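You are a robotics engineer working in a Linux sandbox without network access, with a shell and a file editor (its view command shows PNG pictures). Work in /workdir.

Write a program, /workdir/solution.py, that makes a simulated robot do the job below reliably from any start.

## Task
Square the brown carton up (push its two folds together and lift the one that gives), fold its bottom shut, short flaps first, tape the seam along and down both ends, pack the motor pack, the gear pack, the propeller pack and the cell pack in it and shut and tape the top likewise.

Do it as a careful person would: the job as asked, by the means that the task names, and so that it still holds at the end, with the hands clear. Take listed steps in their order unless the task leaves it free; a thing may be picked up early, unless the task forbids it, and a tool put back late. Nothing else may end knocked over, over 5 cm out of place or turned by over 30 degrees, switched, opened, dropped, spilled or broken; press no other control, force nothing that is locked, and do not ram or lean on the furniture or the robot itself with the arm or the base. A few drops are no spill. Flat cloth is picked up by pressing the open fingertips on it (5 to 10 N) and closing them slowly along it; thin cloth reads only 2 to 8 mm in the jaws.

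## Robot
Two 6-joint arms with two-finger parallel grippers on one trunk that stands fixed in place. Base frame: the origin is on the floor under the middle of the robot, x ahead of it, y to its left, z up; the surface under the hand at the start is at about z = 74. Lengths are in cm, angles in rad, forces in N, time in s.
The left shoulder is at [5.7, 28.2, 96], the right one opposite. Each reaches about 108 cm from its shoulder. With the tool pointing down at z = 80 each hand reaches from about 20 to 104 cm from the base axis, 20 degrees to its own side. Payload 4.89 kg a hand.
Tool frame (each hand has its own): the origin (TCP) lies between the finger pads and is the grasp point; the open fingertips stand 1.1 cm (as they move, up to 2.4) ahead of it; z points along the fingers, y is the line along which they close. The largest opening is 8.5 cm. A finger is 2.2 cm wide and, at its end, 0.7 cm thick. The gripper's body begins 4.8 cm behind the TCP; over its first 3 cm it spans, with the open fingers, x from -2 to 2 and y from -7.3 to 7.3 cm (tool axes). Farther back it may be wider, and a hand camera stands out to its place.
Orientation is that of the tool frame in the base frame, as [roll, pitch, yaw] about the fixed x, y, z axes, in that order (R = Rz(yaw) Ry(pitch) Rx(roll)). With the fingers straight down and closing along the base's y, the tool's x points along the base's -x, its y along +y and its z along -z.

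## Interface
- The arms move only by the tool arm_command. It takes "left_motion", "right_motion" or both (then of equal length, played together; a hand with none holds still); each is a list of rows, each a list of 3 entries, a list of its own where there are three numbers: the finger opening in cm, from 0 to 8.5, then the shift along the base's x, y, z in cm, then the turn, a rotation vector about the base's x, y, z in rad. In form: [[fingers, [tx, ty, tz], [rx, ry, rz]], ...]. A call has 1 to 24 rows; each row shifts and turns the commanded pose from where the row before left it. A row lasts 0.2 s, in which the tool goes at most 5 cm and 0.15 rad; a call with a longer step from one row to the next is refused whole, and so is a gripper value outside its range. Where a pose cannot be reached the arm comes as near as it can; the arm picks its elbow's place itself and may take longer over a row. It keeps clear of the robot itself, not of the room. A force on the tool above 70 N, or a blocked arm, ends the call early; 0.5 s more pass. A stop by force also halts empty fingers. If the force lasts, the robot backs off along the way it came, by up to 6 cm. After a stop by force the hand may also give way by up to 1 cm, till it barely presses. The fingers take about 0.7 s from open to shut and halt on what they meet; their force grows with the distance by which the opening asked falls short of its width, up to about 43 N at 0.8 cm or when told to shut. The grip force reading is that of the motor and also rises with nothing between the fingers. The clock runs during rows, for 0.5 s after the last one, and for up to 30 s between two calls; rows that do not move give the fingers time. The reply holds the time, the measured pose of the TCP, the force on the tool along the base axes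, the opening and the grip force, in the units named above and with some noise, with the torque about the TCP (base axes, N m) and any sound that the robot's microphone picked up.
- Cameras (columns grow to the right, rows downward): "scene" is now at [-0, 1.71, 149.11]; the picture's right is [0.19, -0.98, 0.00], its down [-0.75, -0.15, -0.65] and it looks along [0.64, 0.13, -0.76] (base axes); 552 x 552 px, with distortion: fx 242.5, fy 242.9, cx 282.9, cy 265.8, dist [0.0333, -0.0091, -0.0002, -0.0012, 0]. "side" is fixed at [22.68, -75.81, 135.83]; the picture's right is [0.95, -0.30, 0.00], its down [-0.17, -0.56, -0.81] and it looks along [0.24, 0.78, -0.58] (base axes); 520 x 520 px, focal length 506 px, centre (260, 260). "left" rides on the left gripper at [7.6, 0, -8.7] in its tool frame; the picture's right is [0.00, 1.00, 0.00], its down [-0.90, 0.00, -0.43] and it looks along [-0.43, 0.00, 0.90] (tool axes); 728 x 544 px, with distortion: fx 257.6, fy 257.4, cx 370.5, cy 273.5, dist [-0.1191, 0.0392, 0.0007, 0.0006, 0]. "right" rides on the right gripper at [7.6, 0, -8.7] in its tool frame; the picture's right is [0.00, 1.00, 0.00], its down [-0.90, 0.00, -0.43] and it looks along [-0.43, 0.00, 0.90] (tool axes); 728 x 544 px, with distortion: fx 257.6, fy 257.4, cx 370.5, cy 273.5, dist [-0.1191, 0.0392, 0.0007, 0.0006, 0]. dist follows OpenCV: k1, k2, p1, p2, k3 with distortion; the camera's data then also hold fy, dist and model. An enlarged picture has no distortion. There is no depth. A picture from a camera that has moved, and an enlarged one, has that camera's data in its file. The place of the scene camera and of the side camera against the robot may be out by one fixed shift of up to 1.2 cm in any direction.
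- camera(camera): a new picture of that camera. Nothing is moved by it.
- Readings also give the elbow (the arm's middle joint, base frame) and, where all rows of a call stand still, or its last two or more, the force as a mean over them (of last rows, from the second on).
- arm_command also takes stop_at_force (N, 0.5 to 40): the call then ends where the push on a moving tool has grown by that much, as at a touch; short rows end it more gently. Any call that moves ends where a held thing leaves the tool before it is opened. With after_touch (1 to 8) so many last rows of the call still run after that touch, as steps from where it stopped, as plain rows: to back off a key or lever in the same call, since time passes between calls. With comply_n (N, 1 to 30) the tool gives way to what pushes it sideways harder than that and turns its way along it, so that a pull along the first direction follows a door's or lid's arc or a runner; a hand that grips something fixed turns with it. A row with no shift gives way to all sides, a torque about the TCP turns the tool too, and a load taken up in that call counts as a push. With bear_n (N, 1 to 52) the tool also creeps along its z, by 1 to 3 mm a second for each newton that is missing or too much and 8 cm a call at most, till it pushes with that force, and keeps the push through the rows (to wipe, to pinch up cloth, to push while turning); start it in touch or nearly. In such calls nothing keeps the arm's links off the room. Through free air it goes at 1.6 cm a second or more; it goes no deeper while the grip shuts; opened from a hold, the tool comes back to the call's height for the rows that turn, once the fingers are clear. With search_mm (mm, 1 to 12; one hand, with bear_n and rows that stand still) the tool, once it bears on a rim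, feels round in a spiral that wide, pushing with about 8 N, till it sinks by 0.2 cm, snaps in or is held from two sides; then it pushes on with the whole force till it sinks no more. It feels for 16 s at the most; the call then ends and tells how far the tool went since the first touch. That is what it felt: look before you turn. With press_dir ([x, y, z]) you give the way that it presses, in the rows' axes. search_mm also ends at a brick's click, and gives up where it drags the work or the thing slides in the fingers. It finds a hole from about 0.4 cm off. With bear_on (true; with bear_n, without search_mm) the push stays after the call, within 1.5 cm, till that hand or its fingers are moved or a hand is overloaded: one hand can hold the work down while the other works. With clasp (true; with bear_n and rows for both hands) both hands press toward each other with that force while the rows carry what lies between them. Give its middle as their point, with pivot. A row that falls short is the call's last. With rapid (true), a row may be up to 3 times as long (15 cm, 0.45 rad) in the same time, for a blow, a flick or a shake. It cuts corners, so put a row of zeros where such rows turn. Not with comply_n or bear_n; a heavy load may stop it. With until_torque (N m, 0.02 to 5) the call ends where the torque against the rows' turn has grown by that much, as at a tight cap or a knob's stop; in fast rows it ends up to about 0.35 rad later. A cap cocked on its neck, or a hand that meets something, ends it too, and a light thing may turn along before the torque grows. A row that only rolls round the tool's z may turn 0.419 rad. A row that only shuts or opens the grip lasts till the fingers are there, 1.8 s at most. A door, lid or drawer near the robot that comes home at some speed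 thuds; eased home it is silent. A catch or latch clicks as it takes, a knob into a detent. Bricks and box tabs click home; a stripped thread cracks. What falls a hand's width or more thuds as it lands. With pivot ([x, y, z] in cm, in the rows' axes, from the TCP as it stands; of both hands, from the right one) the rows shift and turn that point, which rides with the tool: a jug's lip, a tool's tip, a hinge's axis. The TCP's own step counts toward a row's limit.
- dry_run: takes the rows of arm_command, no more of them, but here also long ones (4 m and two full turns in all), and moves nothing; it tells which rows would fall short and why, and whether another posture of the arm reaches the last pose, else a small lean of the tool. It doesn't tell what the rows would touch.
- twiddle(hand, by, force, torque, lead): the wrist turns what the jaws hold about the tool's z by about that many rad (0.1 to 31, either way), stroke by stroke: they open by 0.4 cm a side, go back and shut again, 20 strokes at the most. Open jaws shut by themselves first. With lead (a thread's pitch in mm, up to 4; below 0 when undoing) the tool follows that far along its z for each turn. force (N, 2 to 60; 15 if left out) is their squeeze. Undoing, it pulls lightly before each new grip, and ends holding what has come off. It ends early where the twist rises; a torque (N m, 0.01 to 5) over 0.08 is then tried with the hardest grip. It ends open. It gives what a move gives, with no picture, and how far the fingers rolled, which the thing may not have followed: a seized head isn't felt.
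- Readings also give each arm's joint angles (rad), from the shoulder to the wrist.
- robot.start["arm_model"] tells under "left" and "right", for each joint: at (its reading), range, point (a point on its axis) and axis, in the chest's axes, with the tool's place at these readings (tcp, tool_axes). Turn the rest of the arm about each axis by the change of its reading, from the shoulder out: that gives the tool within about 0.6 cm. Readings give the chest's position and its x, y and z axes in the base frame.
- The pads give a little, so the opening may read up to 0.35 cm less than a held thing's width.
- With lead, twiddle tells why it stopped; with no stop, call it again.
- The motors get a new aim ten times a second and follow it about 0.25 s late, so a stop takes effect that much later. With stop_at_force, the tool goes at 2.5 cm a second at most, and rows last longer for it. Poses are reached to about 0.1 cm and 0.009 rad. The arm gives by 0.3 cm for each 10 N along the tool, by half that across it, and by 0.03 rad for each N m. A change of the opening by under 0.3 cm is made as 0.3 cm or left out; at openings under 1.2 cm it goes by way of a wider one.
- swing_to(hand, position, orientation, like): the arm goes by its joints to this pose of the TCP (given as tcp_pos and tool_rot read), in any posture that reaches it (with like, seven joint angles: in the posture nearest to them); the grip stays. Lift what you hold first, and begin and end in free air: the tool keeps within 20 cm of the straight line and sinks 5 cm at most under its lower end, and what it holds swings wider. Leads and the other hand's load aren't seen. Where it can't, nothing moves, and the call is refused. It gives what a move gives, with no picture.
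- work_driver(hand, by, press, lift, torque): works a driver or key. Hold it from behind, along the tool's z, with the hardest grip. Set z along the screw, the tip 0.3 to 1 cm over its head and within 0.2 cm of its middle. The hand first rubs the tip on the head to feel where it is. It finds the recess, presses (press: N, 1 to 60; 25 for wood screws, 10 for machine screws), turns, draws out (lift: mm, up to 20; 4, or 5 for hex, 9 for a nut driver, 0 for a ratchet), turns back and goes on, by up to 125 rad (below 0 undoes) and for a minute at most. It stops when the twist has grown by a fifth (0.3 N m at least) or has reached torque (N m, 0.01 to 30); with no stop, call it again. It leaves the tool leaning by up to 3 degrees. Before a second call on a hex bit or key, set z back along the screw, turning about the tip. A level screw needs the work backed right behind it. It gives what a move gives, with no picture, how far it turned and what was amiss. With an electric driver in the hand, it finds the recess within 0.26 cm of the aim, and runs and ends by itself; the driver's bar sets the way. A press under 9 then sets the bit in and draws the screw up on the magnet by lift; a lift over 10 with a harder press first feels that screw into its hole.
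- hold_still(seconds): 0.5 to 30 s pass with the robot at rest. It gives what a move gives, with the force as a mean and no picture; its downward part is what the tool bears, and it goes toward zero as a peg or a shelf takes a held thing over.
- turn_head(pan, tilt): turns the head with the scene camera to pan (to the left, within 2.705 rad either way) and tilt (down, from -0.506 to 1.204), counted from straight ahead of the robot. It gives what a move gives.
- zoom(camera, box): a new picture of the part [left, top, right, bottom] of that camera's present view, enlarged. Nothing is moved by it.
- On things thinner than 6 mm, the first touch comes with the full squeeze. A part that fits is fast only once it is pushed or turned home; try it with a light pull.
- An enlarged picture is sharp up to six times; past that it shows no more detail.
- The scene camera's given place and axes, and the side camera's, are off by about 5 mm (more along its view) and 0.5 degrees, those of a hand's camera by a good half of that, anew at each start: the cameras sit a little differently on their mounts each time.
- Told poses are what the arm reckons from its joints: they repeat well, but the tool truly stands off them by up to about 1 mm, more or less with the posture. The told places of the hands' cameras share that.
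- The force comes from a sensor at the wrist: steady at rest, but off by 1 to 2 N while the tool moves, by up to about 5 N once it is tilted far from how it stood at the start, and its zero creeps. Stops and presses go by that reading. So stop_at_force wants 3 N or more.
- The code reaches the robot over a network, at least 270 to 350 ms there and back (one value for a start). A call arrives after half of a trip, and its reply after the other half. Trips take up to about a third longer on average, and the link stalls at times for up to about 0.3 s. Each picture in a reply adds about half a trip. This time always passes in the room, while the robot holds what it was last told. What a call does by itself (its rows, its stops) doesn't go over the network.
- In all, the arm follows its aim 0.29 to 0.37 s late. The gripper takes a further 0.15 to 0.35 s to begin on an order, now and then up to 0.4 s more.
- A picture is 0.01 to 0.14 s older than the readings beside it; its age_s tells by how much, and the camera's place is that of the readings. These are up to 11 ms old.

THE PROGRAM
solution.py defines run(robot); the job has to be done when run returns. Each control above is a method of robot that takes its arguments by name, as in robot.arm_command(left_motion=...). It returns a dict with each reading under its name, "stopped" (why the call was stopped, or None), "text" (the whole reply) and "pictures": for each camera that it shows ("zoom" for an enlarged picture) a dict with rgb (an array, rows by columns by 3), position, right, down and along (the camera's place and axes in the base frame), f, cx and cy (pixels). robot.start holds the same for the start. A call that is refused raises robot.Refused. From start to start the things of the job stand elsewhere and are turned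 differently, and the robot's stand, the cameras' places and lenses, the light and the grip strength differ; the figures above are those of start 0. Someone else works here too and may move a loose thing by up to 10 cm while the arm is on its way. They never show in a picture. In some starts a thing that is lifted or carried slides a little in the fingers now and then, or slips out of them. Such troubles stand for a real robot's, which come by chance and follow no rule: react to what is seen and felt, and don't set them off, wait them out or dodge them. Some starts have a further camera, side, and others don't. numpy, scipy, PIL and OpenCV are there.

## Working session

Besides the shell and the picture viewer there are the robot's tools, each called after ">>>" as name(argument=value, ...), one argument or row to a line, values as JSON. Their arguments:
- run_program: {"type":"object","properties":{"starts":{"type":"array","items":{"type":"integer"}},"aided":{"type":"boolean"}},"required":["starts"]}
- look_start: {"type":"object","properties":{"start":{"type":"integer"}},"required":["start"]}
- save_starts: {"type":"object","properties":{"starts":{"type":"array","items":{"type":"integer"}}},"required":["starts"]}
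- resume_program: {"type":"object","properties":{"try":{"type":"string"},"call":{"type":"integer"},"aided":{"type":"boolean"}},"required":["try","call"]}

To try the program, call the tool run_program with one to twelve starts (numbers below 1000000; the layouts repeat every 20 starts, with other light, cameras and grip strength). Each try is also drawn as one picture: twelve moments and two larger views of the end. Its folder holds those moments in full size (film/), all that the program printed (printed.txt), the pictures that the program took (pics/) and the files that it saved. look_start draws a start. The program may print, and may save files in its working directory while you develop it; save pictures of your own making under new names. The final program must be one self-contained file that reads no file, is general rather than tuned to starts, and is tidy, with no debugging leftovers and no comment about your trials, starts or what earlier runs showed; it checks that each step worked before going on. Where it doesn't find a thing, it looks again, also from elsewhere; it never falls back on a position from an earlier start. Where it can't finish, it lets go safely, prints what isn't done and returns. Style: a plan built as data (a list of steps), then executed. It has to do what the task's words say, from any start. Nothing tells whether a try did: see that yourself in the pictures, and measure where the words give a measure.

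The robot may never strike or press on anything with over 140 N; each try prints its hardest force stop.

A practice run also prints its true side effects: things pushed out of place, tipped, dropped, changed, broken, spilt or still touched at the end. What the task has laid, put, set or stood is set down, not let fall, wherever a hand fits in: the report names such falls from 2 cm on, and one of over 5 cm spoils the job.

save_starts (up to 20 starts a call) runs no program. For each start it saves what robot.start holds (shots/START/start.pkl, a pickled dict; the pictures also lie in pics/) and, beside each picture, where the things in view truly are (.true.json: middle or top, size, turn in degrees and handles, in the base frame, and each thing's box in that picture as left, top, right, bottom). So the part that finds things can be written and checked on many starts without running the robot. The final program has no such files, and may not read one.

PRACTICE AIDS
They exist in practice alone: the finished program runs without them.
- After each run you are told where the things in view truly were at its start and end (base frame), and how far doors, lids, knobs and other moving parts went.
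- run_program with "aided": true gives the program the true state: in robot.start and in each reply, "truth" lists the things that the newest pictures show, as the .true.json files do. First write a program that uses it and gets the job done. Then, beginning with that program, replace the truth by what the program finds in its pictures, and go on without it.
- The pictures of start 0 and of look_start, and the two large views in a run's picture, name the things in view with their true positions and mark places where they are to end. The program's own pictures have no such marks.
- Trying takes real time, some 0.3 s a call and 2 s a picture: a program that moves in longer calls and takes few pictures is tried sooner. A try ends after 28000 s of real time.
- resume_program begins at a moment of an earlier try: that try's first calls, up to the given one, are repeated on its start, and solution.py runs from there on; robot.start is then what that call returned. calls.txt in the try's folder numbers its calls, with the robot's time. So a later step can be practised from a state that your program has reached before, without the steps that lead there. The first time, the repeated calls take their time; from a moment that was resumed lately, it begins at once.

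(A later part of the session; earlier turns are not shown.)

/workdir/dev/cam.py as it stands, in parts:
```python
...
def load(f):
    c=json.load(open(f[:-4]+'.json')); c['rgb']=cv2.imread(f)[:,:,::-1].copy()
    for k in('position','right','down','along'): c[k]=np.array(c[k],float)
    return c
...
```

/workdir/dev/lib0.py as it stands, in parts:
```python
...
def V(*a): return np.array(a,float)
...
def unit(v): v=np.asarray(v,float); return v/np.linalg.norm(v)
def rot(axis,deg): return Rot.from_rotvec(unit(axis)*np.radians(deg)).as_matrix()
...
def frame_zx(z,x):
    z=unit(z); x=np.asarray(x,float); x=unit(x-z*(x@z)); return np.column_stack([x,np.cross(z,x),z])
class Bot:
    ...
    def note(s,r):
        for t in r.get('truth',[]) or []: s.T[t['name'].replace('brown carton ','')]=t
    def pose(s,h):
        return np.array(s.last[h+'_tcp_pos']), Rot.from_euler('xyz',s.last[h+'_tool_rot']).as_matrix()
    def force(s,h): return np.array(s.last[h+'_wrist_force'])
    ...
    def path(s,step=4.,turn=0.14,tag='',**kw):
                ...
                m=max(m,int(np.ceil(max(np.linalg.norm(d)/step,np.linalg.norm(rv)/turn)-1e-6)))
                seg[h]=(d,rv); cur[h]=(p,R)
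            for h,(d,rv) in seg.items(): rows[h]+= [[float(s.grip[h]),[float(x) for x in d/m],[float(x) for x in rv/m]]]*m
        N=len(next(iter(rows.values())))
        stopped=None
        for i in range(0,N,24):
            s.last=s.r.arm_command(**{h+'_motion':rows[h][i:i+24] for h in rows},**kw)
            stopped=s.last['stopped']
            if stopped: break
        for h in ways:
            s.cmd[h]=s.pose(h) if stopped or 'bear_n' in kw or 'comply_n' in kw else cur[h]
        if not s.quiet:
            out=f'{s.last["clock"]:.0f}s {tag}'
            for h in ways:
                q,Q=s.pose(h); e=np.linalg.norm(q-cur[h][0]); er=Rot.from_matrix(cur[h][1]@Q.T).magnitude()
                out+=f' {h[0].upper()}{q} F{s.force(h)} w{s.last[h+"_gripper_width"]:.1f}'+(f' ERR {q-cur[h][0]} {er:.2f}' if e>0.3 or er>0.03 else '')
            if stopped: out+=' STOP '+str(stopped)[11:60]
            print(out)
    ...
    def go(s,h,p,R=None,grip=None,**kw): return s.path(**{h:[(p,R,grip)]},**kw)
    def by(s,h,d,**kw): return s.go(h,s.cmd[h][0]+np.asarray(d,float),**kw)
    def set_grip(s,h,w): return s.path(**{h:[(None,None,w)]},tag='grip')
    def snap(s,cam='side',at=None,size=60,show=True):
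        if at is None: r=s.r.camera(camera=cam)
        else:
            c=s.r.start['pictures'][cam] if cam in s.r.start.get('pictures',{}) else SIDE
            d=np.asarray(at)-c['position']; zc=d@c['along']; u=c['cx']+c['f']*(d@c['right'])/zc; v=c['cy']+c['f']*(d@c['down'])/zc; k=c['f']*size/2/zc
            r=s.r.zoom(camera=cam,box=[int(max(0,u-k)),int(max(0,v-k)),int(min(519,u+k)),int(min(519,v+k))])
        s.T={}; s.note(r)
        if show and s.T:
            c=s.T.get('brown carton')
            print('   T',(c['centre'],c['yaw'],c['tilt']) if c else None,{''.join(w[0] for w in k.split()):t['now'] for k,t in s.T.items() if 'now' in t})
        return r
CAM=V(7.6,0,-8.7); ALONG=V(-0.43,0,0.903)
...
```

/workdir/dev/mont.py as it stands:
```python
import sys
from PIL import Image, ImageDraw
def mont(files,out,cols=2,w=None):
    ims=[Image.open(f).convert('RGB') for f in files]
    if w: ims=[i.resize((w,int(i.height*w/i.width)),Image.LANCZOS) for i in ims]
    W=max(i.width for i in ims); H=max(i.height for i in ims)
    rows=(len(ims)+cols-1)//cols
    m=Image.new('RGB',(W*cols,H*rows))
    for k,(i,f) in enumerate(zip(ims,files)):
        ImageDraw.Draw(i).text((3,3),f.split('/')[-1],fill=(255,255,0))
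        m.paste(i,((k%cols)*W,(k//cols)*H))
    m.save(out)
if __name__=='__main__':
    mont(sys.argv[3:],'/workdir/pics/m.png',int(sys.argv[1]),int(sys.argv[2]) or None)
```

View /workdir/pics/m.png

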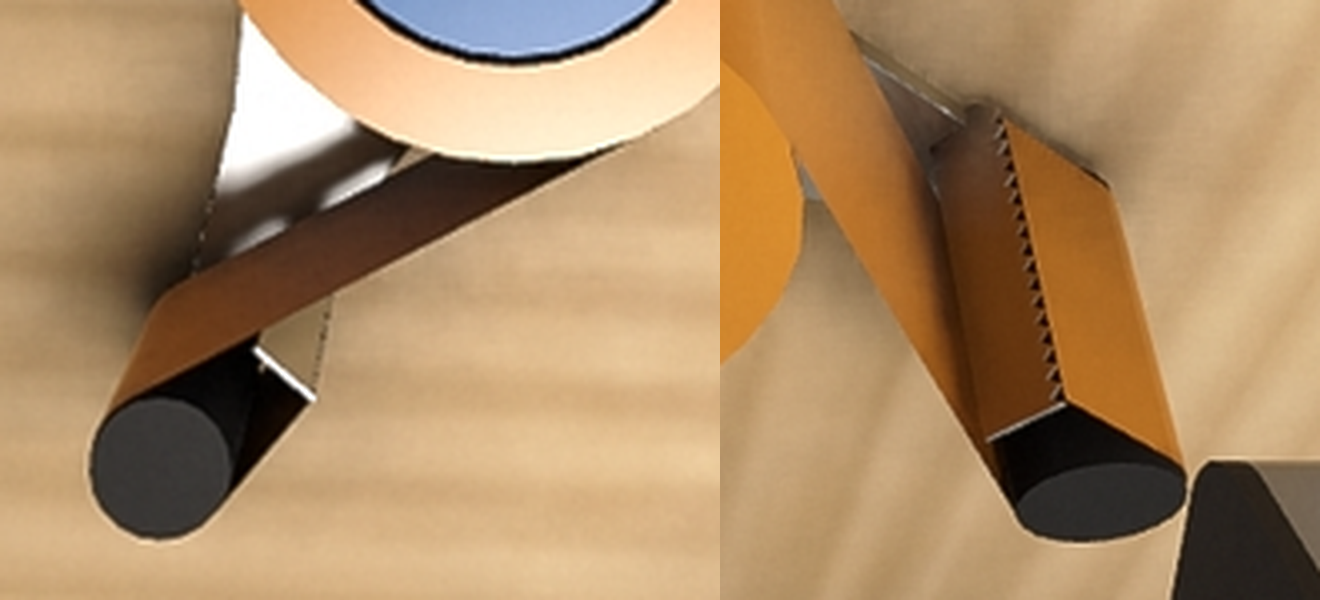

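```bash
cd /workdir/dev; cat > kin.py <<'EOF'
class Arm:
    def __init__(s,start,h):
        m=start['arm_model'][h]; s.idx=[0,1,3,4,5,6]
        C=np.array(start['chest axes'],float).T; o=np.array(start['chest position'],float)
        s.q0=np.array(m['at'])[s.idx]; s.lim=np.array(m['range'])[s.idx]
        s.pt=np.array(m['point'])[s.idx]@C.T+o; s.ax=np.array([unit(a) for a in np.array(m['axis'])[s.idx]])@C.T
        s.p0=C@np.array(m['tcp'])+o; s.R0=Rot.from_matrix(C@np.array(m['tool_axes']).T).as_matrix()
    def fk(s,q):
        R=np.eye(3); t=np.zeros(3); pts=[]; axs=[]
        for a,p,d in zip(s.ax,s.pt,q-s.q0):
            pts.append(R@p+t); axs.append(R@a)
            Q=cv2.Rodrigues(a*d)[0]; t=R@(p-Q@p)+t; R=R@Q
        return R@s.p0+t,R@s.R0,np.array(pts),np.array(axs)
    def ik(s,p,R,q,it=40):
        q=np.array(q,float)
        for _ in range(it):
            P,Q,pts,axs=s.fk(q)
            e=np.r_[(p-P)/30,cv2.Rodrigues(R@Q.T)[0].ravel()]
            n=np.linalg.norm(e)
            if n<1e-4: break
            J=np.vstack([np.cross(axs,P-pts).T/30,axs.T])
            dq=np.linalg.solve(J.T@J+1e-4*np.eye(6),J.T@e); q+=dq*min(1,0.3/np.abs(dq).max())
        return q,n
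    def follow(s,poses,q):
        out=[]
        for p,R in poses:
            P,Q=s.fk(q)[:2]; rv=Rot.from_matrix(R@Q.T).as_rotvec(); n=int(max(np.linalg.norm(p-P)/6,np.linalg.norm(rv)/0.25))+1
            for k in range(1,n+1): q,e=s.ik(P+(p-P)*k/n,Rot.from_rotvec(rv*k/n).as_matrix()@Q,q)
            out.append((q,e))
        return out
EOF
cat > t1.py <<'EOF'
exec(open('lib0.py').read()); exec(open('kin.py').read())
import pickle
st=pickle.load(open('../shots/17/start.pkl','rb'))
A=Arm(st,'right')
def gunpose(roller,t,aw):
    a=np.radians(aw); h=np.cos(a)*t+np.sin(a)*Z; gx=-h; gy=-np.sin(a)*t+np.cos(a)*Z
    G=np.column_stack([gx,gy,np.cross(gx,gy)]); return roller-G@V(23.55,-3.35,0),G
for beta,side in [(0,-1),(20,-1),(45,1),(0,1)]:
  b=np.radians(beta); Tg=frame_zx(V(np.sin(b),0,-np.cos(b)),side*V(np.cos(b),0,np.sin(b))); pg=V(3,0,0)
  q=A.q0.copy()
  if side>0: q=A.follow([(V(49,-61,90),rot(Z,-90)@A.R0),(V(49,-61,90),rot(Z,-170)@A.R0)][:0]+[(V(49,-61,90),rot(Z,90)@A.R0),(V(49,-61,90),rot(Z,170)@A.R0)],q)[-1][0]
  q,e=A.follow([(V(46.2,-61.1,76.9)+pg,Tg)],q)[-1]; print('beta',beta,side,'pick',q)
  for ang in (150,180,210,240,270):
    t=V(np.cos(np.radians(ang)),np.sin(np.radians(ang)),0); C=V(50.5,-27,0)
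    ps=[]
    for s,z,aw in [(-11.7,78,95),(0,84,65),(11.7,78,40)]:
        o,G=gunpose(C+t*s+Z*z,t,aw); ps.append((o+G@pg,G@Tg))
    r=A.follow(ps,q)
    print('  ',ang,*[f'{a} {"BAD" if e>1e-3 else ""}' for a,e in r], A.fk(r[0][0])[2][4],A.fk(r[2][0])[2][4])
EOF
python3 t1.py
```

```text
beta 0 -1 pick [-0.7   0.39  2.24  2.63  1.57 -0.7 ]
   150 [-0.57  0.44  1.86  0.73  0.05  0.09]  [-0.62 -0.16  2.39  0.66  0.1  -0.44]  [-1.07 -1.11  3.    0.32  0.56 -0.87] BAD [ 52.98 -56.38 108.18] [ 17.42 -34.93 102.74]
   180 [-0.37  0.69  1.43  0.55  0.37  0.09]  [-0.58  0.16  2.07  0.66  0.57 -0.44]  [-1.13 -0.04  2.7   1.09  1.13 -0.87]  [ 67.33 -51.2  108.18] [ 25.22 -51.2  103.77]
   210 [-0.16  0.9   1.04  0.37  0.68  0.09]  [-0.43  0.42  1.71  0.56  0.95 -0.44]  [-0.84  0.35  2.18  0.96  1.36 -0.87]  [ 77.18 -39.55 108.18] [ 40.71 -60.6  103.77]
   240 [0.05 1.04 0.77 0.24 0.99 0.09]  [-0.25  0.64  1.35  0.42  1.29 -0.44]  [-0.59  0.64  1.66  0.74  1.63 -0.87]  [ 79.88 -24.53 108.18] [ 58.82 -60.99 103.77]
   270 [0.26 1.03 0.78 0.25 1.31 0.09]  [-0.06  0.8   1.07  0.3   1.63 -0.44]  [-0.34  0.91  1.15  0.49  1.91 -0.87]  [ 74.7  -10.17 108.18] [ 74.7  -52.28 103.77]
beta 20 -1 pick [-0.84  0.41  2.45  3.1   1.31 -0.81]
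   150 [-0.54  0.29  2.12  2.26  0.35  1.52]  [-0.57 -0.41  2.73  2.65  0.33  1.46]  [-0.35 -3.39  3.08  0.97  0.48  1.99] BAD [ 45.84 -50.36 107.8 ] [  9.28 -28.94  92.2 ]
   180 [-0.34  0.5   1.61  1.32  0.5   0.81]  [-0.6  -0.17  2.23  1.14  0.54  0.12]  [-1.64 -0.83  2.82  0.65  1.38 -0.86]  [ 61.39 -47.39 113.51] [ 19.04 -47.51 108.84]
   210 [-0.13  0.72  1.19  0.85  0.76  0.49]  [-0.47  0.18  1.84  0.86  0.88 -0.19]  [-1.02  0.1   2.32  1.08  1.28 -0.83]  [ 72.15 -37.27 115.11] [ 33.28 -60.56 108.83]
   240 [0.07 0.85 0.94 0.62 1.04 0.31]  [-0.3   0.44  1.48  0.69  1.21 -0.34]  [-0.71  0.48  1.78  0.91  1.49 -0.88]  [ 75.04 -23.46 115.62] [ 52.71 -64.32 108.85]
   270 [0.27 0.84 0.95 0.58 1.35 0.18]  [-0.11  0.63  1.18  0.56  1.53 -0.45]  [-0.44  0.8   1.22  0.67  1.73 -0.94]  [ 69.88 -10.38 115.79] [ 71.23 -57.68 108.84]
beta 45 1 pick [-1.06  0.71  2.62  3.79  0.91 -4.04]
   150 [-0.43  0.21  1.97  2.19  0.78 -1.44]  [-0.29 -0.5   2.59  2.71  0.9  -1.3 ]  [ 0.68  0.47  2.92  4.47  1.83 -0.9 ]  [ 48.72 -46.81 115.16] [  5.03 -25.57  95.95]
   180 [-0.25  0.4   1.61  1.69  0.84 -1.91]  [-0.5  -0.44  2.36  1.81  0.7  -2.31]  [-1.89 -1.52  2.79 -0.    1.27 -4.14] BAD [ 59.62 -41.77 118.38] [ 20.3  -41.49 109.93]
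   210 [-0.06  0.55  1.32  1.31  0.98 -2.29]  [-0.47 -0.12  2.03  1.32  0.88 -2.97]  [-1.28 -0.3   2.5   1.14  1.19 -3.97]  [ 66.46 -32.15 120.54] [ 24.38 -56.34 113.51]
   240 [ 0.13  0.63  1.17  1.09  1.18 -2.6 ]  [-0.34  0.16  1.7   1.08  1.14 -3.33]  [-0.87  0.25  1.97  1.14  1.3  -4.03]  [ 66.92 -20.65 121.72] [ 43.08 -65.2  113.6 ]
   270 [ 0.3   0.59  1.22  1.03  1.42 -2.86]  [-0.18  0.37  1.42  0.92  1.41 -3.59]  [-0.57  0.62  1.4   0.92  1.49 -4.14]  [ 60.8  -10.8  122.25] [ 63.77 -62.94 113.68]
beta 0 1 pick [-0.7   0.39  2.24  2.63  1.57 -3.85]
   150 [-0.57  0.44  1.86  0.73  0.05 -3.05]  [-0.62 -0.16  2.39  0.66  0.1  -3.58]  [-1.07 -1.11  3.    0.32  0.56 -4.02] BAD [ 52.98 -56.38 108.19] [ 17.41 -34.93 102.75]
   180 [-0.37  0.69  1.43  0.55  0.37 -3.05]  [-0.58  0.16  2.07  0.66  0.57 -3.58]  [-1.13 -0.04  2.7   1.09  1.13 -4.01]  [ 67.34 -51.2  108.19] [ 25.22 -51.2  103.78]
   210 [-0.16  0.9   1.04  0.37  0.68 -3.05]  [-0.43  0.42  1.71  0.56  0.95 -3.58]  [-0.84  0.35  2.18  0.96  1.36 -4.01]  [ 77.18 -39.54 108.19] [ 40.7  -60.6  103.78]
   240 [ 0.05  1.04  0.77  0.24  0.99 -3.05]  [-0.25  0.64  1.35  0.42  1.29 -3.58]  [-0.59  0.64  1.66  0.73  1.63 -4.01]  [ 79.88 -24.52 108.19] [ 58.82 -61.   103.78]
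   270 [ 0.26  1.03  0.78  0.25  1.31 -3.05]  [-0.06  0.8   1.07  0.3   1.63 -3.58]  [-0.34  0.91  1.15  0.49  1.91 -4.01]  [ 74.7  -10.16 108.19] [ 74.7  -52.28 103.78]
```

```bash
cd /workdir/dev && python3 - <<'EOF'
s=open('lib0.py').read()
a=s.index("    def snap("); b=s.index("CAM=V(")
s=s[:a]+'''    def cam(s,cam):
        if cam=='scene':
            pan,tilt=s.last['head pan, tilt']
            if getattr(s,'sc',None) is None or s.sc[0]!=(pan,tilt):
                p=s.r.start.get('pictures',{})
                s.sc=((pan,tilt),p['scene'] if 'scene' in p and list(s.r.start['head pan, tilt'])==[pan,tilt] else s.r.camera(camera='scene')['pictures']['scene'])
            return s.sc[1]
        if cam=='side':
            if getattr(s,'sd',None) is None: s.sd=s.r.start.get('pictures',{}).get('side') or s.r.camera(camera='side')['pictures']['side']
            return s.sd
        p,R=s.pose(cam)
        return dict(position=p+R@CAM,right=R@Y,down=R@V(-0.903,0,-0.43),along=R@ALONG,f=257.,cx=364,cy=272,rgb=np.zeros((544,728)))
    def snap(s,cam='scene',at=None,size=50,show=True):
        if at is None: r=s.r.camera(camera=cam)
        else:
            c=s.cam(cam); h,w=c['rgb'].shape[:2]
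            d=np.asarray(at)-c['position']; zc=d@c['along']; u=c['cx']+c['f']*(d@c['right'])/zc; v=c['cy']+c['f']*(d@c['down'])/zc; k=c['f']*size/2/zc
            r=s.r.zoom(camera=cam,box=[int(max(0,u-k)),int(max(0,v-k)),int(min(w-1,u+k)),int(min(h-1,v+k))])
        s.T={}; s.note(r)
        if show and s.T:
            out='   T'
            for k in('brown carton','blue tape gun'):
                c=s.T.get(k)
                if c: out+=f" {k[:5]}{c['centre']} {c['yaw']:.0f} {c['tilt']}"
            out+=' '+' '.join(sorted(''.join(w[0] for w in k.split())+f"={t['now']:.0f}" for k,t in s.T.items() if 'now' in t))
            out+=''.join(' '+str(t) for k,t in s.T.items() if 'tape' in k and 'gun' not in k)
            print(out)
        return r
'''+s[b:]+'''
def gunpose(roller,t,aw):
    a=np.radians(aw); h=np.cos(a)*t+np.sin(a)*Z; gx=-h; gy=-np.sin(a)*t+np.cos(a)*Z
    G=np.column_stack([gx,gy,np.cross(gx,gy)]); return roller-G@V(23.55,-3.35,0),G
'''
s=s.replace("            if stopped: break\n        for h in ways:","            for line in s.last['text'].split('\\n'):\n                if 'sound' in line or 'hear' in line or 'microphone' in line: print('   ',line)\n            if stopped: break\n        for h in ways:")
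open('lib0.py','w').write(s)
EOF
cat > e3.py <<'EOF'
def run(robot):
    b=Bot(robot)
    Tg=frame_zx(-Z,-X); pg=V(3.5,0,0); g0=V(46.2,-61.1,76.9)
    b.quiet=True
    b.path(left=[(V(50.5,-12,95),frame_zx(-Z,Y),7)],right=[(g0+pg+V(0,0,22),Tg,5)])
    b.path(left=[(V(50.5,-12,78),)],right=[(g0+pg+V(0,0,0.2),)])
    b.quiet=False
    b.by('left',V(0,0,-4),stop_at_force=10,step=0.3)
    b.set_grip('right',0)
    b.by('right',V(0,0,20),step=2)
    print(b.last['right_wrist_torque'],b.last['right_gripper_force'])
    b.snap('scene',g0+V(8,0,20))
    t=V(-0.866,-0.5,0); pg=pg+V(0,0,0.2)
    def gp(p,aw):
        o,G=gunpose(p,t,aw); return (o+G@pg,G@Tg)
    P=V(58,-29,76.6)
    b.path(right=[gp(P+Z*12,60),gp(P+Z*2,60)])
    b.snap('scene',P,30)
    b.by('right',V(0,0,-4),stop_at_force=4,step=0.3)
    b.by('right',V(0,0,-0.5))
    b.snap('scene',P,30)
    for i in range(3):
        b.by('right',t*4,step=0.5)
    b.snap('scene',P+t*6,30)
    print(b.last['text'][-600:])
    b.by('right',V(0,0,2),step=0.5)
    b.snap('scene',P+t*6,30)
    b.by('right',V(0,0,3),step=0.5)
    b.snap('scene',P+t*6,30)
EOF
cat lib0.py e3.py > ../solution.py
```

```text
(no output)
```

>>> run_program(
  starts=[17],
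  aided=true,
)

```text
start 17: the program ran to its end; ended at 37 s after 19 calls; force stops 0; side effects: kit carton left is still touched; kit gun is still touched; picture: runs/007_start17/film.png
truly, at the start (base frame, cm): brown carton middle [50.5, -20.0, 74.2], turned -90.0 degrees; motor pack middle [67.3, 20.5, 75.9], turned -78.0 degrees; brown carton inside top [46.5, -20.0, 81.8], turned -90.0 degrees; gear pack middle [58.5, 18.6, 75.7], turned -78.0 degrees; propeller pack middle [69.9, 8.8, 75.6], turned -78.0 degrees; cell pack middle [61.1, 6.9, 76.0], turned -78.0 degrees; packing tray middle [64.2, 13.7, 74.7], turned -168.0 degrees; brown carton back top flap middle [58.9, -35.0, 75.1], turned to 0.0 degrees (shut 90.0, open 0.0); carton leaflet middle [80.5, -27.5, 87.3], turned -90.0 degrees; brown carton back wall middle [50.5, -35.0, 75.1], turned to 178.0 degrees (shut 90.0, open 0.0); brown carton front top flap middle [58.9, -20.0, 74.2], turned to 0.0 degrees (shut 90.0, open 0.0); brown carton back bottom flap middle [42.1, -35.0, 75.1], turned to 0.0 degrees (shut 90.0, open 0.0); brown carton left top flap middle [58.5, -17.0, 74.8], turned to 0.0 degrees (shut 90.0, open 0.0); brown carton left wall middle [50.5, -17.0, 74.8], turned to 2.0 degrees (shut 90.0, open 0.0); blue tape gun middle [55.6, -59.4, 76.9], turned 0.0 degrees; brown carton front bottom flap middle [42.1, -20.0, 74.2], turned to 0.0 degrees (shut 90.0, open 0.0)
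truly, at the end (base frame, cm): brown carton middle [50.5, -20.0, 74.2], turned -90.0 degrees; motor pack middle [67.3, 20.5, 75.9], turned -78.0 degrees; brown carton inside top [46.6, -20.0, 81.8], turned -90.0 degrees; gear pack middle [58.5, 18.6, 75.7], turned -78.0 degrees; propeller pack middle [69.9, 8.8, 75.6], turned -78.0 degrees; cell pack middle [61.1, 6.9, 76.0], turned -78.0 degrees; brown carton left wall middle [50.5, -17.0, 74.8], turned to 2.0 degrees (shut 90.0, open 0.0); blue tape gun middle [45.5, -36.4, 95.7], turned 30.0 degrees; brown carton left top flap middle [58.5, -17.0, 74.8], turned to 0.0 degrees (shut 90.0, open 0.0); brown carton left bottom flap middle [42.5, -17.0, 74.8], turned to 0.0 degrees (shut 90.0, open 0.0); brown carton front top flap middle [58.9, -20.0, 74.2], turned to 0.0 degrees (shut 90.0, open 0.0); brown carton front bottom flap middle [42.1, -20.0, 74.2], turned to 0.0 degrees (shut 90.0, open 0.0); brown carton back wall middle [50.5, -35.0, 75.1], turned to 178.0 degrees (shut 90.0, open 0.0); brown carton back top flap middle [58.9, -35.0, 75.1], turned to 0.5 degrees (shut 90.0, open 0.0); brown carton back bottom flap middle [42.1, -35.0, 75.1], turned to 0.0 degrees (shut 90.0, open 0.0); brown carton right bottom flap middle [42.5, -38.0, 74.4], turned to -0.0 degrees (shut 90.0, open 0.0)
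truly, parts that move: brown carton back top flap turns from 90 (shut) to 0 (open) degrees: 0 at the start, 0 to 0.5 on the way, 0.5 at the end; brown carton back wall turns from 90 (shut) to 0 (open) degrees: 178 at the start, 178 to 178 on the way, 178 at the end; brown carton front top flap turns from 90 (shut) to 0 (open) degrees: 0 at the start, 0 to 0 on the way, 0 at the end; brown carton back bottom flap turns from 90 (shut) to 0 (open) degrees: 0 at the start, 0 to 0 on the way, 0 at the end; brown carton left top flap turns from 90 (shut) to 0 (open) degrees: 0 at the start, 0 to 0 on the way, 0 at the end; brown carton left wall turns from 90 (shut) to 0 (open) degrees: 2 at the start, 2 to 2 on the way, 2 at the end; brown carton front bottom flap turns from 90 (shut) to 0 (open) degrees: 0 at the start, 0 to 0 on the way, 0 at the end; brown carton left bottom flap turns from 90 (shut) to 0 (open) degrees: 0 at the start, 0 to 0 on the way, 0 at the end
10s  L[ 50.52 -12.1   76.44] F[0.  0.5 2.7] w7.0 ERR [ 0.02 -0.1   2.44] 0.00 STOP row 9 (left hand): the force on the tool changed 
12s grip R[ 49.7  -61.1   77.09] F[ 0.2 -0.1  0.3] w2.2
15s  R[ 49.64 -61.13  97.07] F[ 0.3  0.1 -4.2] w2.2
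[-0.1, 0.39, -0.02] 38.5
   T brown[50.5, -20.0, 74.2] -90 0 blue [55.5, -59.4, 96.8] 0 0 bbf=0 btf=0 bw=178 fbf=0 ftf=0 lbf=0 ltf=0 lw=2
19s  R[ 52.03 -32.81  97.72] F[-3.4  1.8 -1. ] w2.2
   T brown[50.5, -20.0, 74.2] -90 0 blue [55.8, -30.5, 93.4] 29 90 bbf=0 btf=0 bw=178 fbf=0 ftf=0 lbf=0 ltf=0 lw=2
23s  R[ 52.   -32.81  95.44] F[-3.6  1.4 -0.4] w2.2 ERR [ 0.07 -0.07  1.8 ] 0.00 STOP row 10 (right hand): the force on the tool change
24s  R[ 51.94 -32.8   95.24] F[-4.3  1.2 10.6] w2.2 ERR [-0.06  0.01  0.3 ] 0.02
   T brown[50.5, -20.0, 74.2] -90 0 blue [55.8, -30.4, 91.1] 30 90 bbf=0 btf=0 bw=178 fbf=0 ftf=0 lbf=0 ltf=0 lw=2
27s  R[ 48.53 -34.77  95.14] F[-2.8  2.3  7.6] w2.2
29s  R[ 45.13 -36.77  95.13] F[-2.9  2.2  8.1] w2.2
32s  R[ 41.65 -38.76  95.17] F[-2.1  2.6  7.1] w2.2
   T brown[50.5, -20.0, 74.2] -90 0 blue [45.5, -36.3, 91.1] 30 90 bbf=0 btf=0 bw=178 fbf=0 ftf=0 lbf=0 ltf=0 lw=2 rbf=-0
689, 0.763, 0.0, 1.532, 2.297, 1.571, -0.881]
left_elbow: [28.21, 22.79, 126.7]
right_tcp_pos: [41.65, -38.76, 95.17]
right_tool_rot: [1.566, -1.021, -2.614]
right_wrist_force: [-2.1, 2.6, 7.1]
right_wrist_torque: [0.01, -0.68, -0.21]
right_gripper_width: 2.21
right_gripper_force: 37.9
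right_joint angles: [-0.621, 0.527, 0.0, 1.826, 0.78, 1.145, -0.552]
right_elbow: [23.8, -53.88, 132.69]
right joints allow a turn about the tool's z of: [3.491, -2.443]
chest position: [-0.02, -0.0, 96.01]
chest axes: [[1.0, 0.0, 0.0001], [0.0, 1.0, -0.0001], [-0.0001, 0.0001, 1.0]]
head pan, tilt: [0.0, 1.019]
34s  R[ 41.66 -38.77  96.95] F[-3.6  1.7 -1.8] w2.2
   T brown[50.5, -20.0, 74.2] -90 0 blue [45.4, -36.4, 92.7] 30 90 bbf=0 btf=0 bw=178 fbf=0 ftf=0 lbf=0 ltf=0 lw=2 rbf=-0
37s  R[ 41.68 -38.78  99.9 ] F[-3.1  1.7 -1.3] w2.2
   T brown[50.5, -20.0, 74.2] -90 0 blue [45.5, -36.4, 95.7] 30 90 bbf=0 btf=0 bw=178 fbf=0 ftf=0 lbf=0 ltf=0 lw=2 rbf=-0
```

```bash
cd /workdir; python3 dev/mont.py 3 440 $(ls runs/007_start17/pics/*zoom.png | tail -6)
```

```text
(no output)
```

View /workdir/pics/m.png

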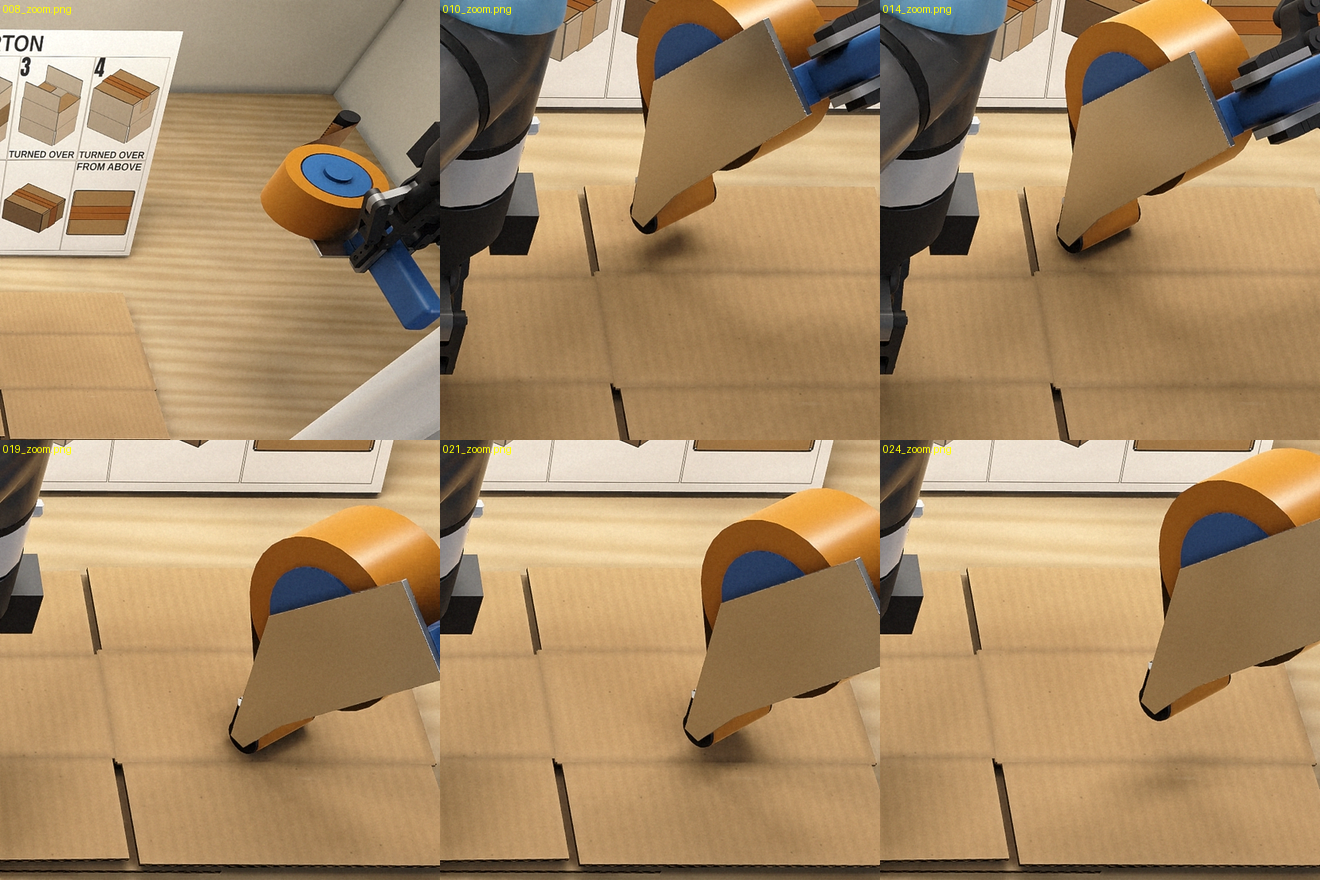

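```bash
cd /workdir/dev && cat > e4.py <<'EOF'
def run(robot):
    b=Bot(robot)
    C=V(50.5,-22,82)
    RL=frame_zx(-Z,Y); RR=frame_zx(-Z,-Y)
    b.quiet=True
    b.path(left=[(V(50.5,-5,95),RL,5)],right=[(V(50.5,-49,95),RR,5)])
    b.path(left=[(V(50.5,-6,76.3),)],right=[(V(50.5,-49,76.3),)])
    b.path(left=[(V(50.5,-8.3,76.3),)],right=[(V(50.5,-46.6,76.3),)],step=0.5)
    b.path(left=[(V(50.5,-9.1,76.3),)],right=[(V(50.5,-45.8,76.5),)],step=0.2)
    def arc(th,pre): 
        t=np.radians(th); return V(50.5,-31.6-15*np.cos(t)+pre,76.0+15*np.sin(t))
    W=[(6,.8),(10,.7),(15,.6),(20,.45),(30,.3),(45,.1),(55,0)]
    b.path(left=[(V(50.5,-8.3-pre,76.3),) for th,pre in W],right=[(arc(th,pre),) for th,pre in W],step=0.5)
    RL2=rot(X,-30)@RL
    tip=V(50.5,-9.3,75.4)
    b.go('left',tip-RL2@V(-1.1,0,2.1),RL2,step=0.5,turn=0.05)
    b.quiet=False
    b.snap('scene',C)
    b.path(right=[(arc(th,0)-Z*(th-55)/45*0.8,) for th in (65,75,85,95,102)],step=0.6)
    b.snap('scene',C)
    b.path(right=[(arc(th,0)-Z*0.5,) for th in (90,75,60)]+[(arc(60,0)-Y*5,),(arc(60,0)-Y*5+Z*8,)],step=1)
    b.by('left',V(0,5,3),step=1)
    b.go('left',V(50,15,100),RL)
    b.snap('scene',C)
    for goal in (110,120,130):
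        T=b.T; th=T['left wall']['now']; c=np.array(T['back wall']['centre'])
        p=c+V(0,-4,2.3+1)
        b.quiet=True
        b.go('right',p+Z*3); b.go('right',p)
        b.by('right',V(0,0,-3),stop_at_force=4,step=0.2)
        b.quiet=False
        p0=b.cmd['right'][0]-Z*0.3
        f=lambda a:V(0,-15*np.cos(np.radians(a)),15*np.sin(np.radians(a)))
        b.path(right=[(p0,)]+[(p0+f(a)-f(th),) for a in np.linspace(th,goal,10)[1:]],step=1)
        b.snap('scene',C)
        b.path(right=[(p0+f(a)-f(th),) for a in np.linspace(goal,goal-30,6)[1:]],step=1)
        b.by('right',V(0,0,5),step=1)
        b.snap('scene',C)
    robot.hold_still(seconds=30)
    b.snap('scene',C)
EOF
cat lib0.py e4.py > ../solution.py
```

```text
(no output)
```

>>> run_program(
  starts=[17],
  aided=true,
)

```text
start 17: the program ran to its end; ended at 128 s after 43 calls; force stops 0; side effects: none; picture: runs/008_start17/film.png
truly, at the start (base frame, cm): brown carton middle [50.5, -20.0, 74.2], turned -90.0 degrees; motor pack middle [67.3, 20.5, 75.9], turned -78.0 degrees; brown carton inside top [46.5, -20.0, 81.8], turned -90.0 degrees; gear pack middle [58.5, 18.6, 75.7], turned -78.0 degrees; propeller pack middle [69.9, 8.8, 75.6], turned -78.0 degrees; cell pack middle [61.1, 6.9, 76.0], turned -78.0 degrees; packing tray middle [64.2, 13.7, 74.7], turned -168.0 degrees; brown carton back top flap middle [58.9, -35.0, 75.1], turned to 0.0 degrees (shut 90.0, open 0.0); carton leaflet middle [80.5, -27.5, 87.3], turned -90.0 degrees; brown carton back wall middle [50.5, -35.0, 75.1], turned to 178.0 degrees (shut 90.0, open 0.0); brown carton front top flap middle [58.9, -20.0, 74.2], turned to 0.0 degrees (shut 90.0, open 0.0); brown carton back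 bottom flap middle [42.1, -35.0, 75.1], turned to 0.0 degrees (shut 90.0, open 0.0); brown carton left top flap middle [58.5, -17.0, 74.8], turned to 0.0 degrees (shut 90.0, open 0.0); brown carton left wall middle [50.5, -17.0, 74.8], turned to 2.0 degrees (shut 90.0, open 0.0); blue tape gun middle [55.6, -59.4, 76.9], turned 0.0 degrees; brown carton front bottom flap middle [42.1, -20.0, 74.2], turned to 0.0 degrees (shut 90.0, open 0.0)
truly, at the end (base frame, cm): brown carton middle [50.5, -19.5, 74.2], turned -90.0 degrees; motor pack middle [67.3, 20.5, 75.9], turned -78.0 degrees; brown carton inside top [46.5, -19.5, 81.8], turned -90.0 degrees; gear pack middle [58.5, 18.6, 75.7], turned -78.0 degrees; propeller pack middle [69.9, 8.8, 75.6], turned -78.0 degrees; cell pack middle [61.1, 6.9, 76.0], turned -78.0 degrees; brown carton back wall middle [50.5, -32.2, 82.6], turned to 147.8 degrees (shut 90.0, open 0.0); brown carton left wall middle [50.5, -15.3, 78.5], turned to 32.2 degrees (shut 90.0, open 0.0); brown carton back bottom flap middle [42.1, -32.2, 82.6], turned to 0.0 degrees (shut 90.0, open 0.0); brown carton back top flap middle [58.9, -32.2, 82.6], turned to 0.0 degrees (shut 90.0, open 0.0); brown carton left bottom flap middle [42.5, -15.3, 78.5], turned to 0.0 degrees (shut 90.0, open 0.0); brown carton left top flap middle [58.5, -15.3, 78.5], turned to 0.0 degrees (shut 90.0, open 0.0); brown carton front bottom flap middle [42.1, -19.5, 74.2], turned to 0.1 degrees (shut 90.0, open 0.0); brown carton front top flap middle [58.8, -19.5, 74.2], turned to 0.1 degrees (shut 90.0, open 0.0); brown carton right bottom flap middle [42.5, -36.5, 78.2], turned to -0.0 degrees (shut 90.0, open 0.0); packing tray middle [64.2, 13.7, 74.7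], turned -168.0 degrees
truly, parts that move: brown carton back top flap turns from 90 (shut) to 0 (open) degrees: 0 at the start, 0 to 0 on the way, 0 at the end; brown carton back wall turns from 90 (shut) to 0 (open) degrees: 178 at the start, 60.9 to 178 on the way, 147.8 at the end; brown carton front top flap turns from 90 (shut) to 0 (open) degrees: 0 at the start, 0 to 0.1 on the way, 0.1 at the end; brown carton back bottom flap turns from 90 (shut) to 0 (open) degrees: 0 at the start, 0 to 0 on the way, 0 at the end; brown carton left top flap turns from 90 (shut) to 0 (open) degrees: 0 at the start, 0 to 0 on the way, 0 at the end; brown carton left wall turns from 90 (shut) to 0 (open) degrees: 2 at the start, 2 to 119.1 on the way, 32.2 at the end; brown carton front bottom flap turns from 90 (shut) to 0 (open) degrees: 0 at the start, 0 to 0.1 on the way, 0.1 at the end; brown carton left bottom flap turns from 90 (shut) to 0 (open) degrees: 0 at the start, 0 to 0 on the way, 0 at the end
   T brown[50.5, -19.8, 74.8] -90 2 blue [55.6, -59.4, 76.9] 0 0 bbf=0 btf=0 bw=122 fbf=0 ftf=0 lbf=0 ltf=0 lw=58 rbf=-0
26s  R[ 50.53 -28.7   89.92] F[-0.2 -7.5 -0.3] w5.0
   T brown[50.5, -22.6, 75.7] -90 4 bbf=0 btf=0 bw=61 ftf=0 lbf=0 ltf=0 lw=119 rbf=-0 rtf=-0 rw=119
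34s  R[ 50.53 -44.12  97.04] F[ 0.1  0.  -0.5] w5.0
36s  L[50.42 -2.25 79.61] F[-0.2 -1.2 -0.5] w5.0
38s  L[49.95 15.04 99.95] F[0.3 0.4 0.2] w5.0
   T brown[50.4, -20.1, 74.2] -90 0 blue [55.6, -59.4, 76.9] 0 0 bbf=0 btf=0 bw=123 fbf=0 ftf=0 lbf=0 lw=57 rbf=-0
50s  R[ 50.48 -19.02  88.75] F[ 0.3 -0.3  0.2] w5.0
   T brown[50.5, -19.7, 74.2] -90 0 bbf=0 btf=0 bw=136 fbf=0 ftf=0 lbf=0 ltf=0 lw=44 rbf=-0
54s  R[ 50.52 -26.75  89.45] F[ 0.  -0.1  0. ] w5.0
56s  R[ 50.47 -26.75  94.38] F[ 0.1 -0.3 -0.6] w5.0
   T brown[50.5, -19.7, 74.2] -90 0 bbf=0 btf=0 bw=136 fbf=0 ftf=0 lbf=0 ltf=0 lw=44 rbf=-0
70s  R[ 50.5  -16.12  87.63] F[ 0.1 -0.5  0.1] w5.0
   T brown[50.5, -19.5, 74.2] -90 0 bbf=0 btf=0 bw=146 fbf=0 ftf=0 lbf=0 ltf=0 lw=34 rbf=-0
74s  R[ 50.52 -23.6   89.6 ] F[0.3 0.  0. ] w5.0
76s  R[ 50.5  -23.57  94.59] F[ 0.1 -0.4 -0.4] w5.0
   T brown[50.5, -19.5, 74.2] -90 0 bbf=0 btf=0 bw=146 fbf=0 ftf=0 lbf=0 ltf=0 lw=34 rbf=-0
90s  R[ 50.51 -13.85  86.12] F[ 0.  -0.4  0.1] w5.0
   T brown[50.5, -19.5, 74.2] -90 0 bbf=0 btf=0 bw=148 fbf=0 ftf=0 lbf=0 ltf=0 lw=32 rbf=-0
94s  R[ 50.53 -20.82  89.35] F[ 0.1  0.1 -0.2] w5.0
96s  R[ 50.5  -20.88  94.46] F[ 0.   0.1 -0.3] w5.0
   T brown[50.5, -19.5, 74.2] -90 0 bbf=0 btf=0 bw=148 fbf=0 ftf=0 lbf=0 ltf=0 lw=32 rbf=-0
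   T brown[50.5, -19.5, 74.2] -90 0 bbf=0 btf=0 bw=148 fbf=0 ftf=0 lbf=0 ltf=0 lw=32 rbf=-0
```

```bash
cd /workdir/dev && sed -n 12,22p ../runs/008_start17/calls.txt; cat > e5.py <<'EOF'
def run(robot):
    b=Bot(robot)
    C=V(50.5,-22,82)
    RR=frame_zx(-Z,-Y)
    RL=rot(Y,-30)@frame_zx(-Z,-X)
    b.quiet=True
    tip=V(39.0,-20,74.4+0.55); p=tip-RL@V(0,0,2.1)
    b.go('left',p+V(-5,0,14),RL,5); b.go('left',p+V(0,0,1))
    b.by('left',V(0,0,-3),stop_at_force=5,step=0.2)
    b.by('left',V(0,0,-0.4))
    print(b.force('left'))
    def arc(th):
        t=np.radians(th); d=V(0,-np.cos(t),np.sin(t))
        if th<=90: return V(50.5,-30.6-1.3,76.1-1.0)+15*d
        return V(50.5,-30.6-1.1,76.1+0.2)+14*d+0.2*V(0,-np.sin(t),-np.cos(t))
    b.go('right',arc(50)+V(0,-3,0)); b.go('right',arc(50))
    def f():
        r=robot.hold_still(seconds=1.5); return np.array(r['right_wrist_force'])
    f0=f(); last=50
    for th in (60,75,90,105,120,105,90,75,55,75,90,120,150,135,120,105,90,75,55):
        b.path(right=[(arc(a),) for a in np.linspace(last,th,5)[1:]],step=1); last=th
        F=f()-f0
        b.snap('scene',C,show=False); a=b.T['left wall']['now']; t=np.radians(a)
        print(th,a,F,'torque %.1f'%(-14*(F@V(0,np.sin(t),np.cos(t)))),b.T['brown carton']['centre'])
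EOF
cat lib0.py e5.py > ../solution.py
```

```text
12 34.0 s arm_command
13 36.1 s arm_command
14 38.4 s arm_command
15 38.7 s zoom
16 40.7 s arm_command
17 41.8 s arm_command
18 45.7 s arm_command
19 50.4 s arm_command
20 50.7 s zoom
21 53.8 s arm_command
22 55.7 s arm_command
```

>>> resume_program(
  try="runs/008_start17",
  call=14,
  aided=true,
)

```text
start 17: the program ran to its end; ended at 143 s after 65 calls; force stops 0; side effects: none; picture: runs/009_start17/film.png
truly, at the start (base frame, cm): brown carton middle [50.5, -20.0, 74.2], turned -90.0 degrees; motor pack middle [67.3, 20.5, 75.9], turned -78.0 degrees; brown carton inside top [46.5, -20.0, 81.8], turned -90.0 degrees; gear pack middle [58.5, 18.6, 75.7], turned -78.0 degrees; propeller pack middle [69.9, 8.8, 75.6], turned -78.0 degrees; cell pack middle [61.1, 6.9, 76.0], turned -78.0 degrees; packing tray middle [64.2, 13.7, 74.7], turned -168.0 degrees; brown carton back top flap middle [58.9, -35.0, 75.1], turned to 0.0 degrees (shut 90.0, open 0.0); carton leaflet middle [80.5, -27.5, 87.3], turned -90.0 degrees; brown carton back wall middle [50.5, -35.0, 75.1], turned to 178.0 degrees (shut 90.0, open 0.0); brown carton front top flap middle [58.9, -20.0, 74.2], turned to 0.0 degrees (shut 90.0, open 0.0); brown carton back bottom flap middle [42.1, -35.0, 75.1], turned to 0.0 degrees (shut 90.0, open 0.0); brown carton left top flap middle [58.5, -17.0, 74.8], turned to 0.0 degrees (shut 90.0, open 0.0); brown carton left wall middle [50.5, -17.0, 74.8], turned to 2.0 degrees (shut 90.0, open 0.0); blue tape gun middle [55.6, -59.4, 76.9], turned 0.0 degrees; brown carton front bottom flap middle [42.1, -20.0, 74.2], turned to 0.0 degrees (shut 90.0, open 0.0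)
truly, at the end (base frame, cm): brown carton middle [51.1, -11.8, 74.2], turned -87.0 degrees; motor pack middle [67.3, 20.5, 75.9], turned -78.0 degrees; brown carton inside top [47.2, -12.0, 81.8], turned -87.0 degrees; gear pack middle [58.5, 18.6, 75.7], turned -78.0 degrees; propeller pack middle [69.9, 8.8, 75.6], turned -78.0 degrees; cell pack middle [61.1, 6.9, 76.0], turned -78.0 degrees; brown carton right bottom flap middle [43.7, -24.3, 81.7], turned to -1.1 degrees (shut 90.0, open 0.0); brown carton front bottom flap middle [42.7, -12.2, 74.2], turned to 0.2 degrees (shut 90.0, open 0.0); brown carton back bottom flap middle [42.9, -14.9, 89.2], turned to 1.3 degrees (shut 90.0, open 0.0); brown carton right wall middle [51.7, -23.8, 81.7], turned to 79.6 degrees (shut 90.0, open 0.0); brown carton left bottom flap middle [42.7, -2.9, 81.8], turned to 0.0 degrees (shut 90.0, open 0.0); brown carton back wall middle [51.2, -14.5, 89.3], turned to 100.4 degrees (shut 90.0, open 0.0); brown carton right top flap middle [59.7, -23.4, 81.7], turned to -0.0 degrees (shut 90.0, open 0.0); brown carton left wall middle [50.7, -2.5, 81.8], turned to 79.6 degrees (shut 90.0, open 0.0); blue tape gun middle [55.6, -59.4, 76.9], turned 0.0 degrees; brown carton front top flap middle [59.5, -11.4, 74.2], turned to 0.1 degrees (shut 90.0, open 0.0)
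truly, parts that move: brown carton back top flap turns from 90 (shut) to 0 (open) degrees: 0 at the start, 0 to 0 on the way, 0 at the end; brown carton back wall turns from 90 (shut) to 0 (open) degrees: 178 at the start, 54.4 to 178 on the way, 100.4 at the end; brown carton front top flap turns from 90 (shut) to 0 (open) degrees: 0 at the start, 0 to 0.1 on the way, 0.1 at the end; brown carton back bottom flap turns from 90 (shut) to 0 (open) degrees: 0 at the start, 0 to 1.4 on the way, 1.3 at the end; brown carton left top flap turns from 90 (shut) to 0 (open) degrees: 0 at the start, 0 to 0 on the way, 0 at the end; brown carton left wall turns from 90 (shut) to 0 (open) degrees: 2 at the start, 2 to 125.6 on the way, 79.6 at the end; brown carton front bottom flap turns from 90 (shut) to 0 (open) degrees: 0 at the start, 0 to 0.2 on the way, 0.2 at the end; brown carton left bottom flap turns from 90 (shut) to 0 (open) degrees: 0 at the start, 0 to 0 on the way, 0 at the end
[-2.5  2.5  9. ]
60 60.4 [ 0.2 -0.1 -0.1] torque 1.9 [50.5, -20.1, 74.2]
75 75.5 [ 0.2 -0.3 -0.5] torque 5.8 [50.5, -20.1, 74.2]
90 90.7 [ 0.1 -0.6 -0.2] torque 8.4 [50.5, -20.1, 74.2]
105 105.9 [ 0.1 -0.9 -0.1] torque 11.7 [50.5, -20.1, 74.2]
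120 121.0 [ 0.2 -1.   0.1] torque 12.7 [50.5, -20.1, 74.2]
105 105.7 [-0.4 -0.5  0. ] torque 6.7 [50.5, -20.1, 74.2]
90 90.6 [ 0.2 -0.2  0.2] torque 2.8 [50.5, -20.1, 74.2]
75 75.7 [ 0.  -0.3 -0.2] torque 4.8 [50.5, -20.1, 74.2]
55 68.2 [0.  0.3 0.1] torque -4.4 [50.5, -20.1, 74.2]
75 75.6 [ 0.1 -0.4 -0.5] torque 7.2 [50.5, -20.1, 74.2]
90 90.6 [ 0.  -0.5 -0.3] torque 7.0 [50.5, -20.1, 74.2]
120 120.9 [ 0.1 -0.5  0. ] torque 6.0 [50.5, -20.1, 74.2]
150 125.4 [-0.2 -1.1  0.5] torque 16.6 [51.0, -12.5, 74.2]
135 102.1 [ 0.1  0.  -0.3] torque -0.9 [51.1, -11.9, 74.2]
120 86.6 [ 0.1  0.1 -0.2] torque -1.2 [51.1, -11.8, 74.2]
105 79.6 [-0.2  0.4 -0.4] torque -4.5 [51.1, -11.8, 74.2]
90 79.6 [ 0.1  0.4 -0.3] torque -4.7 [51.1, -11.8, 74.2]
75 79.6 [0.  0.5 0. ] torque -6.9 [51.1, -11.8, 74.2]
55 79.6 [0.1 0.3 0. ] torque -4.1 [51.1, -11.8, 74.2]
```

```bash
cd /workdir/dev && cat > e5.py <<'EOF'
def run(robot):
    b=Bot(robot)
    C=V(50.5,-22,82)
    RR=frame_zx(-Z,-Y)
    RL=rot(Y,-30)@frame_zx(-Z,-X)
    b.quiet=True
    tip=V(40.5,-20,74.4+0.55); p=tip-RL@V(0,0,2.1)
    b.go('left',p+V(-5,0,14),RL,5); b.go('left',p+V(0,0,1))
    b.by('left',V(0,0,-3),stop_at_force=5,step=0.2)
    b.by('left',V(0,0,-0.4))
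    def arc(th):
        t=np.radians(th); d=V(0,-np.cos(t),np.sin(t))
        if th<=90: return V(50.5,-30.6-1.3,76.1-1.0)+15*d
        return V(50.5,-30.6-1.1,76.1+0.2)+14*d+0.2*V(0,-np.sin(t),-np.cos(t))
    b.go('right',arc(50)+V(0,-3,0)); b.go('right',arc(50))
    def ang():
        b.snap('scene',C,size=30,show=False); return b.T['left wall']['now']
    for th,T in ((90,30),(90,30),(120,0),(120,0),(120,10),(120,30),(120,30),(120,60)):
        b.path(right=[(arc(a),) for a in np.linspace(50,th,8)[1:]],step=2)
        t0=b.last['clock']
        while T>0: robot.hold_still(seconds=min(30,T)); T-=30
        a=ang()
        b.path(right=[(arc(a),) for a in np.linspace(th,50,8)[1:]],step=2)
        print(a,'held',round(b.last['clock']-t0,1),'rest',ang(),b.T['brown carton']['centre'])
    for i in range(3):
        robot.hold_still(seconds=30); print(ang())
EOF
cat lib0.py e5.py > ../solution.py
```

```text
(no output)
```

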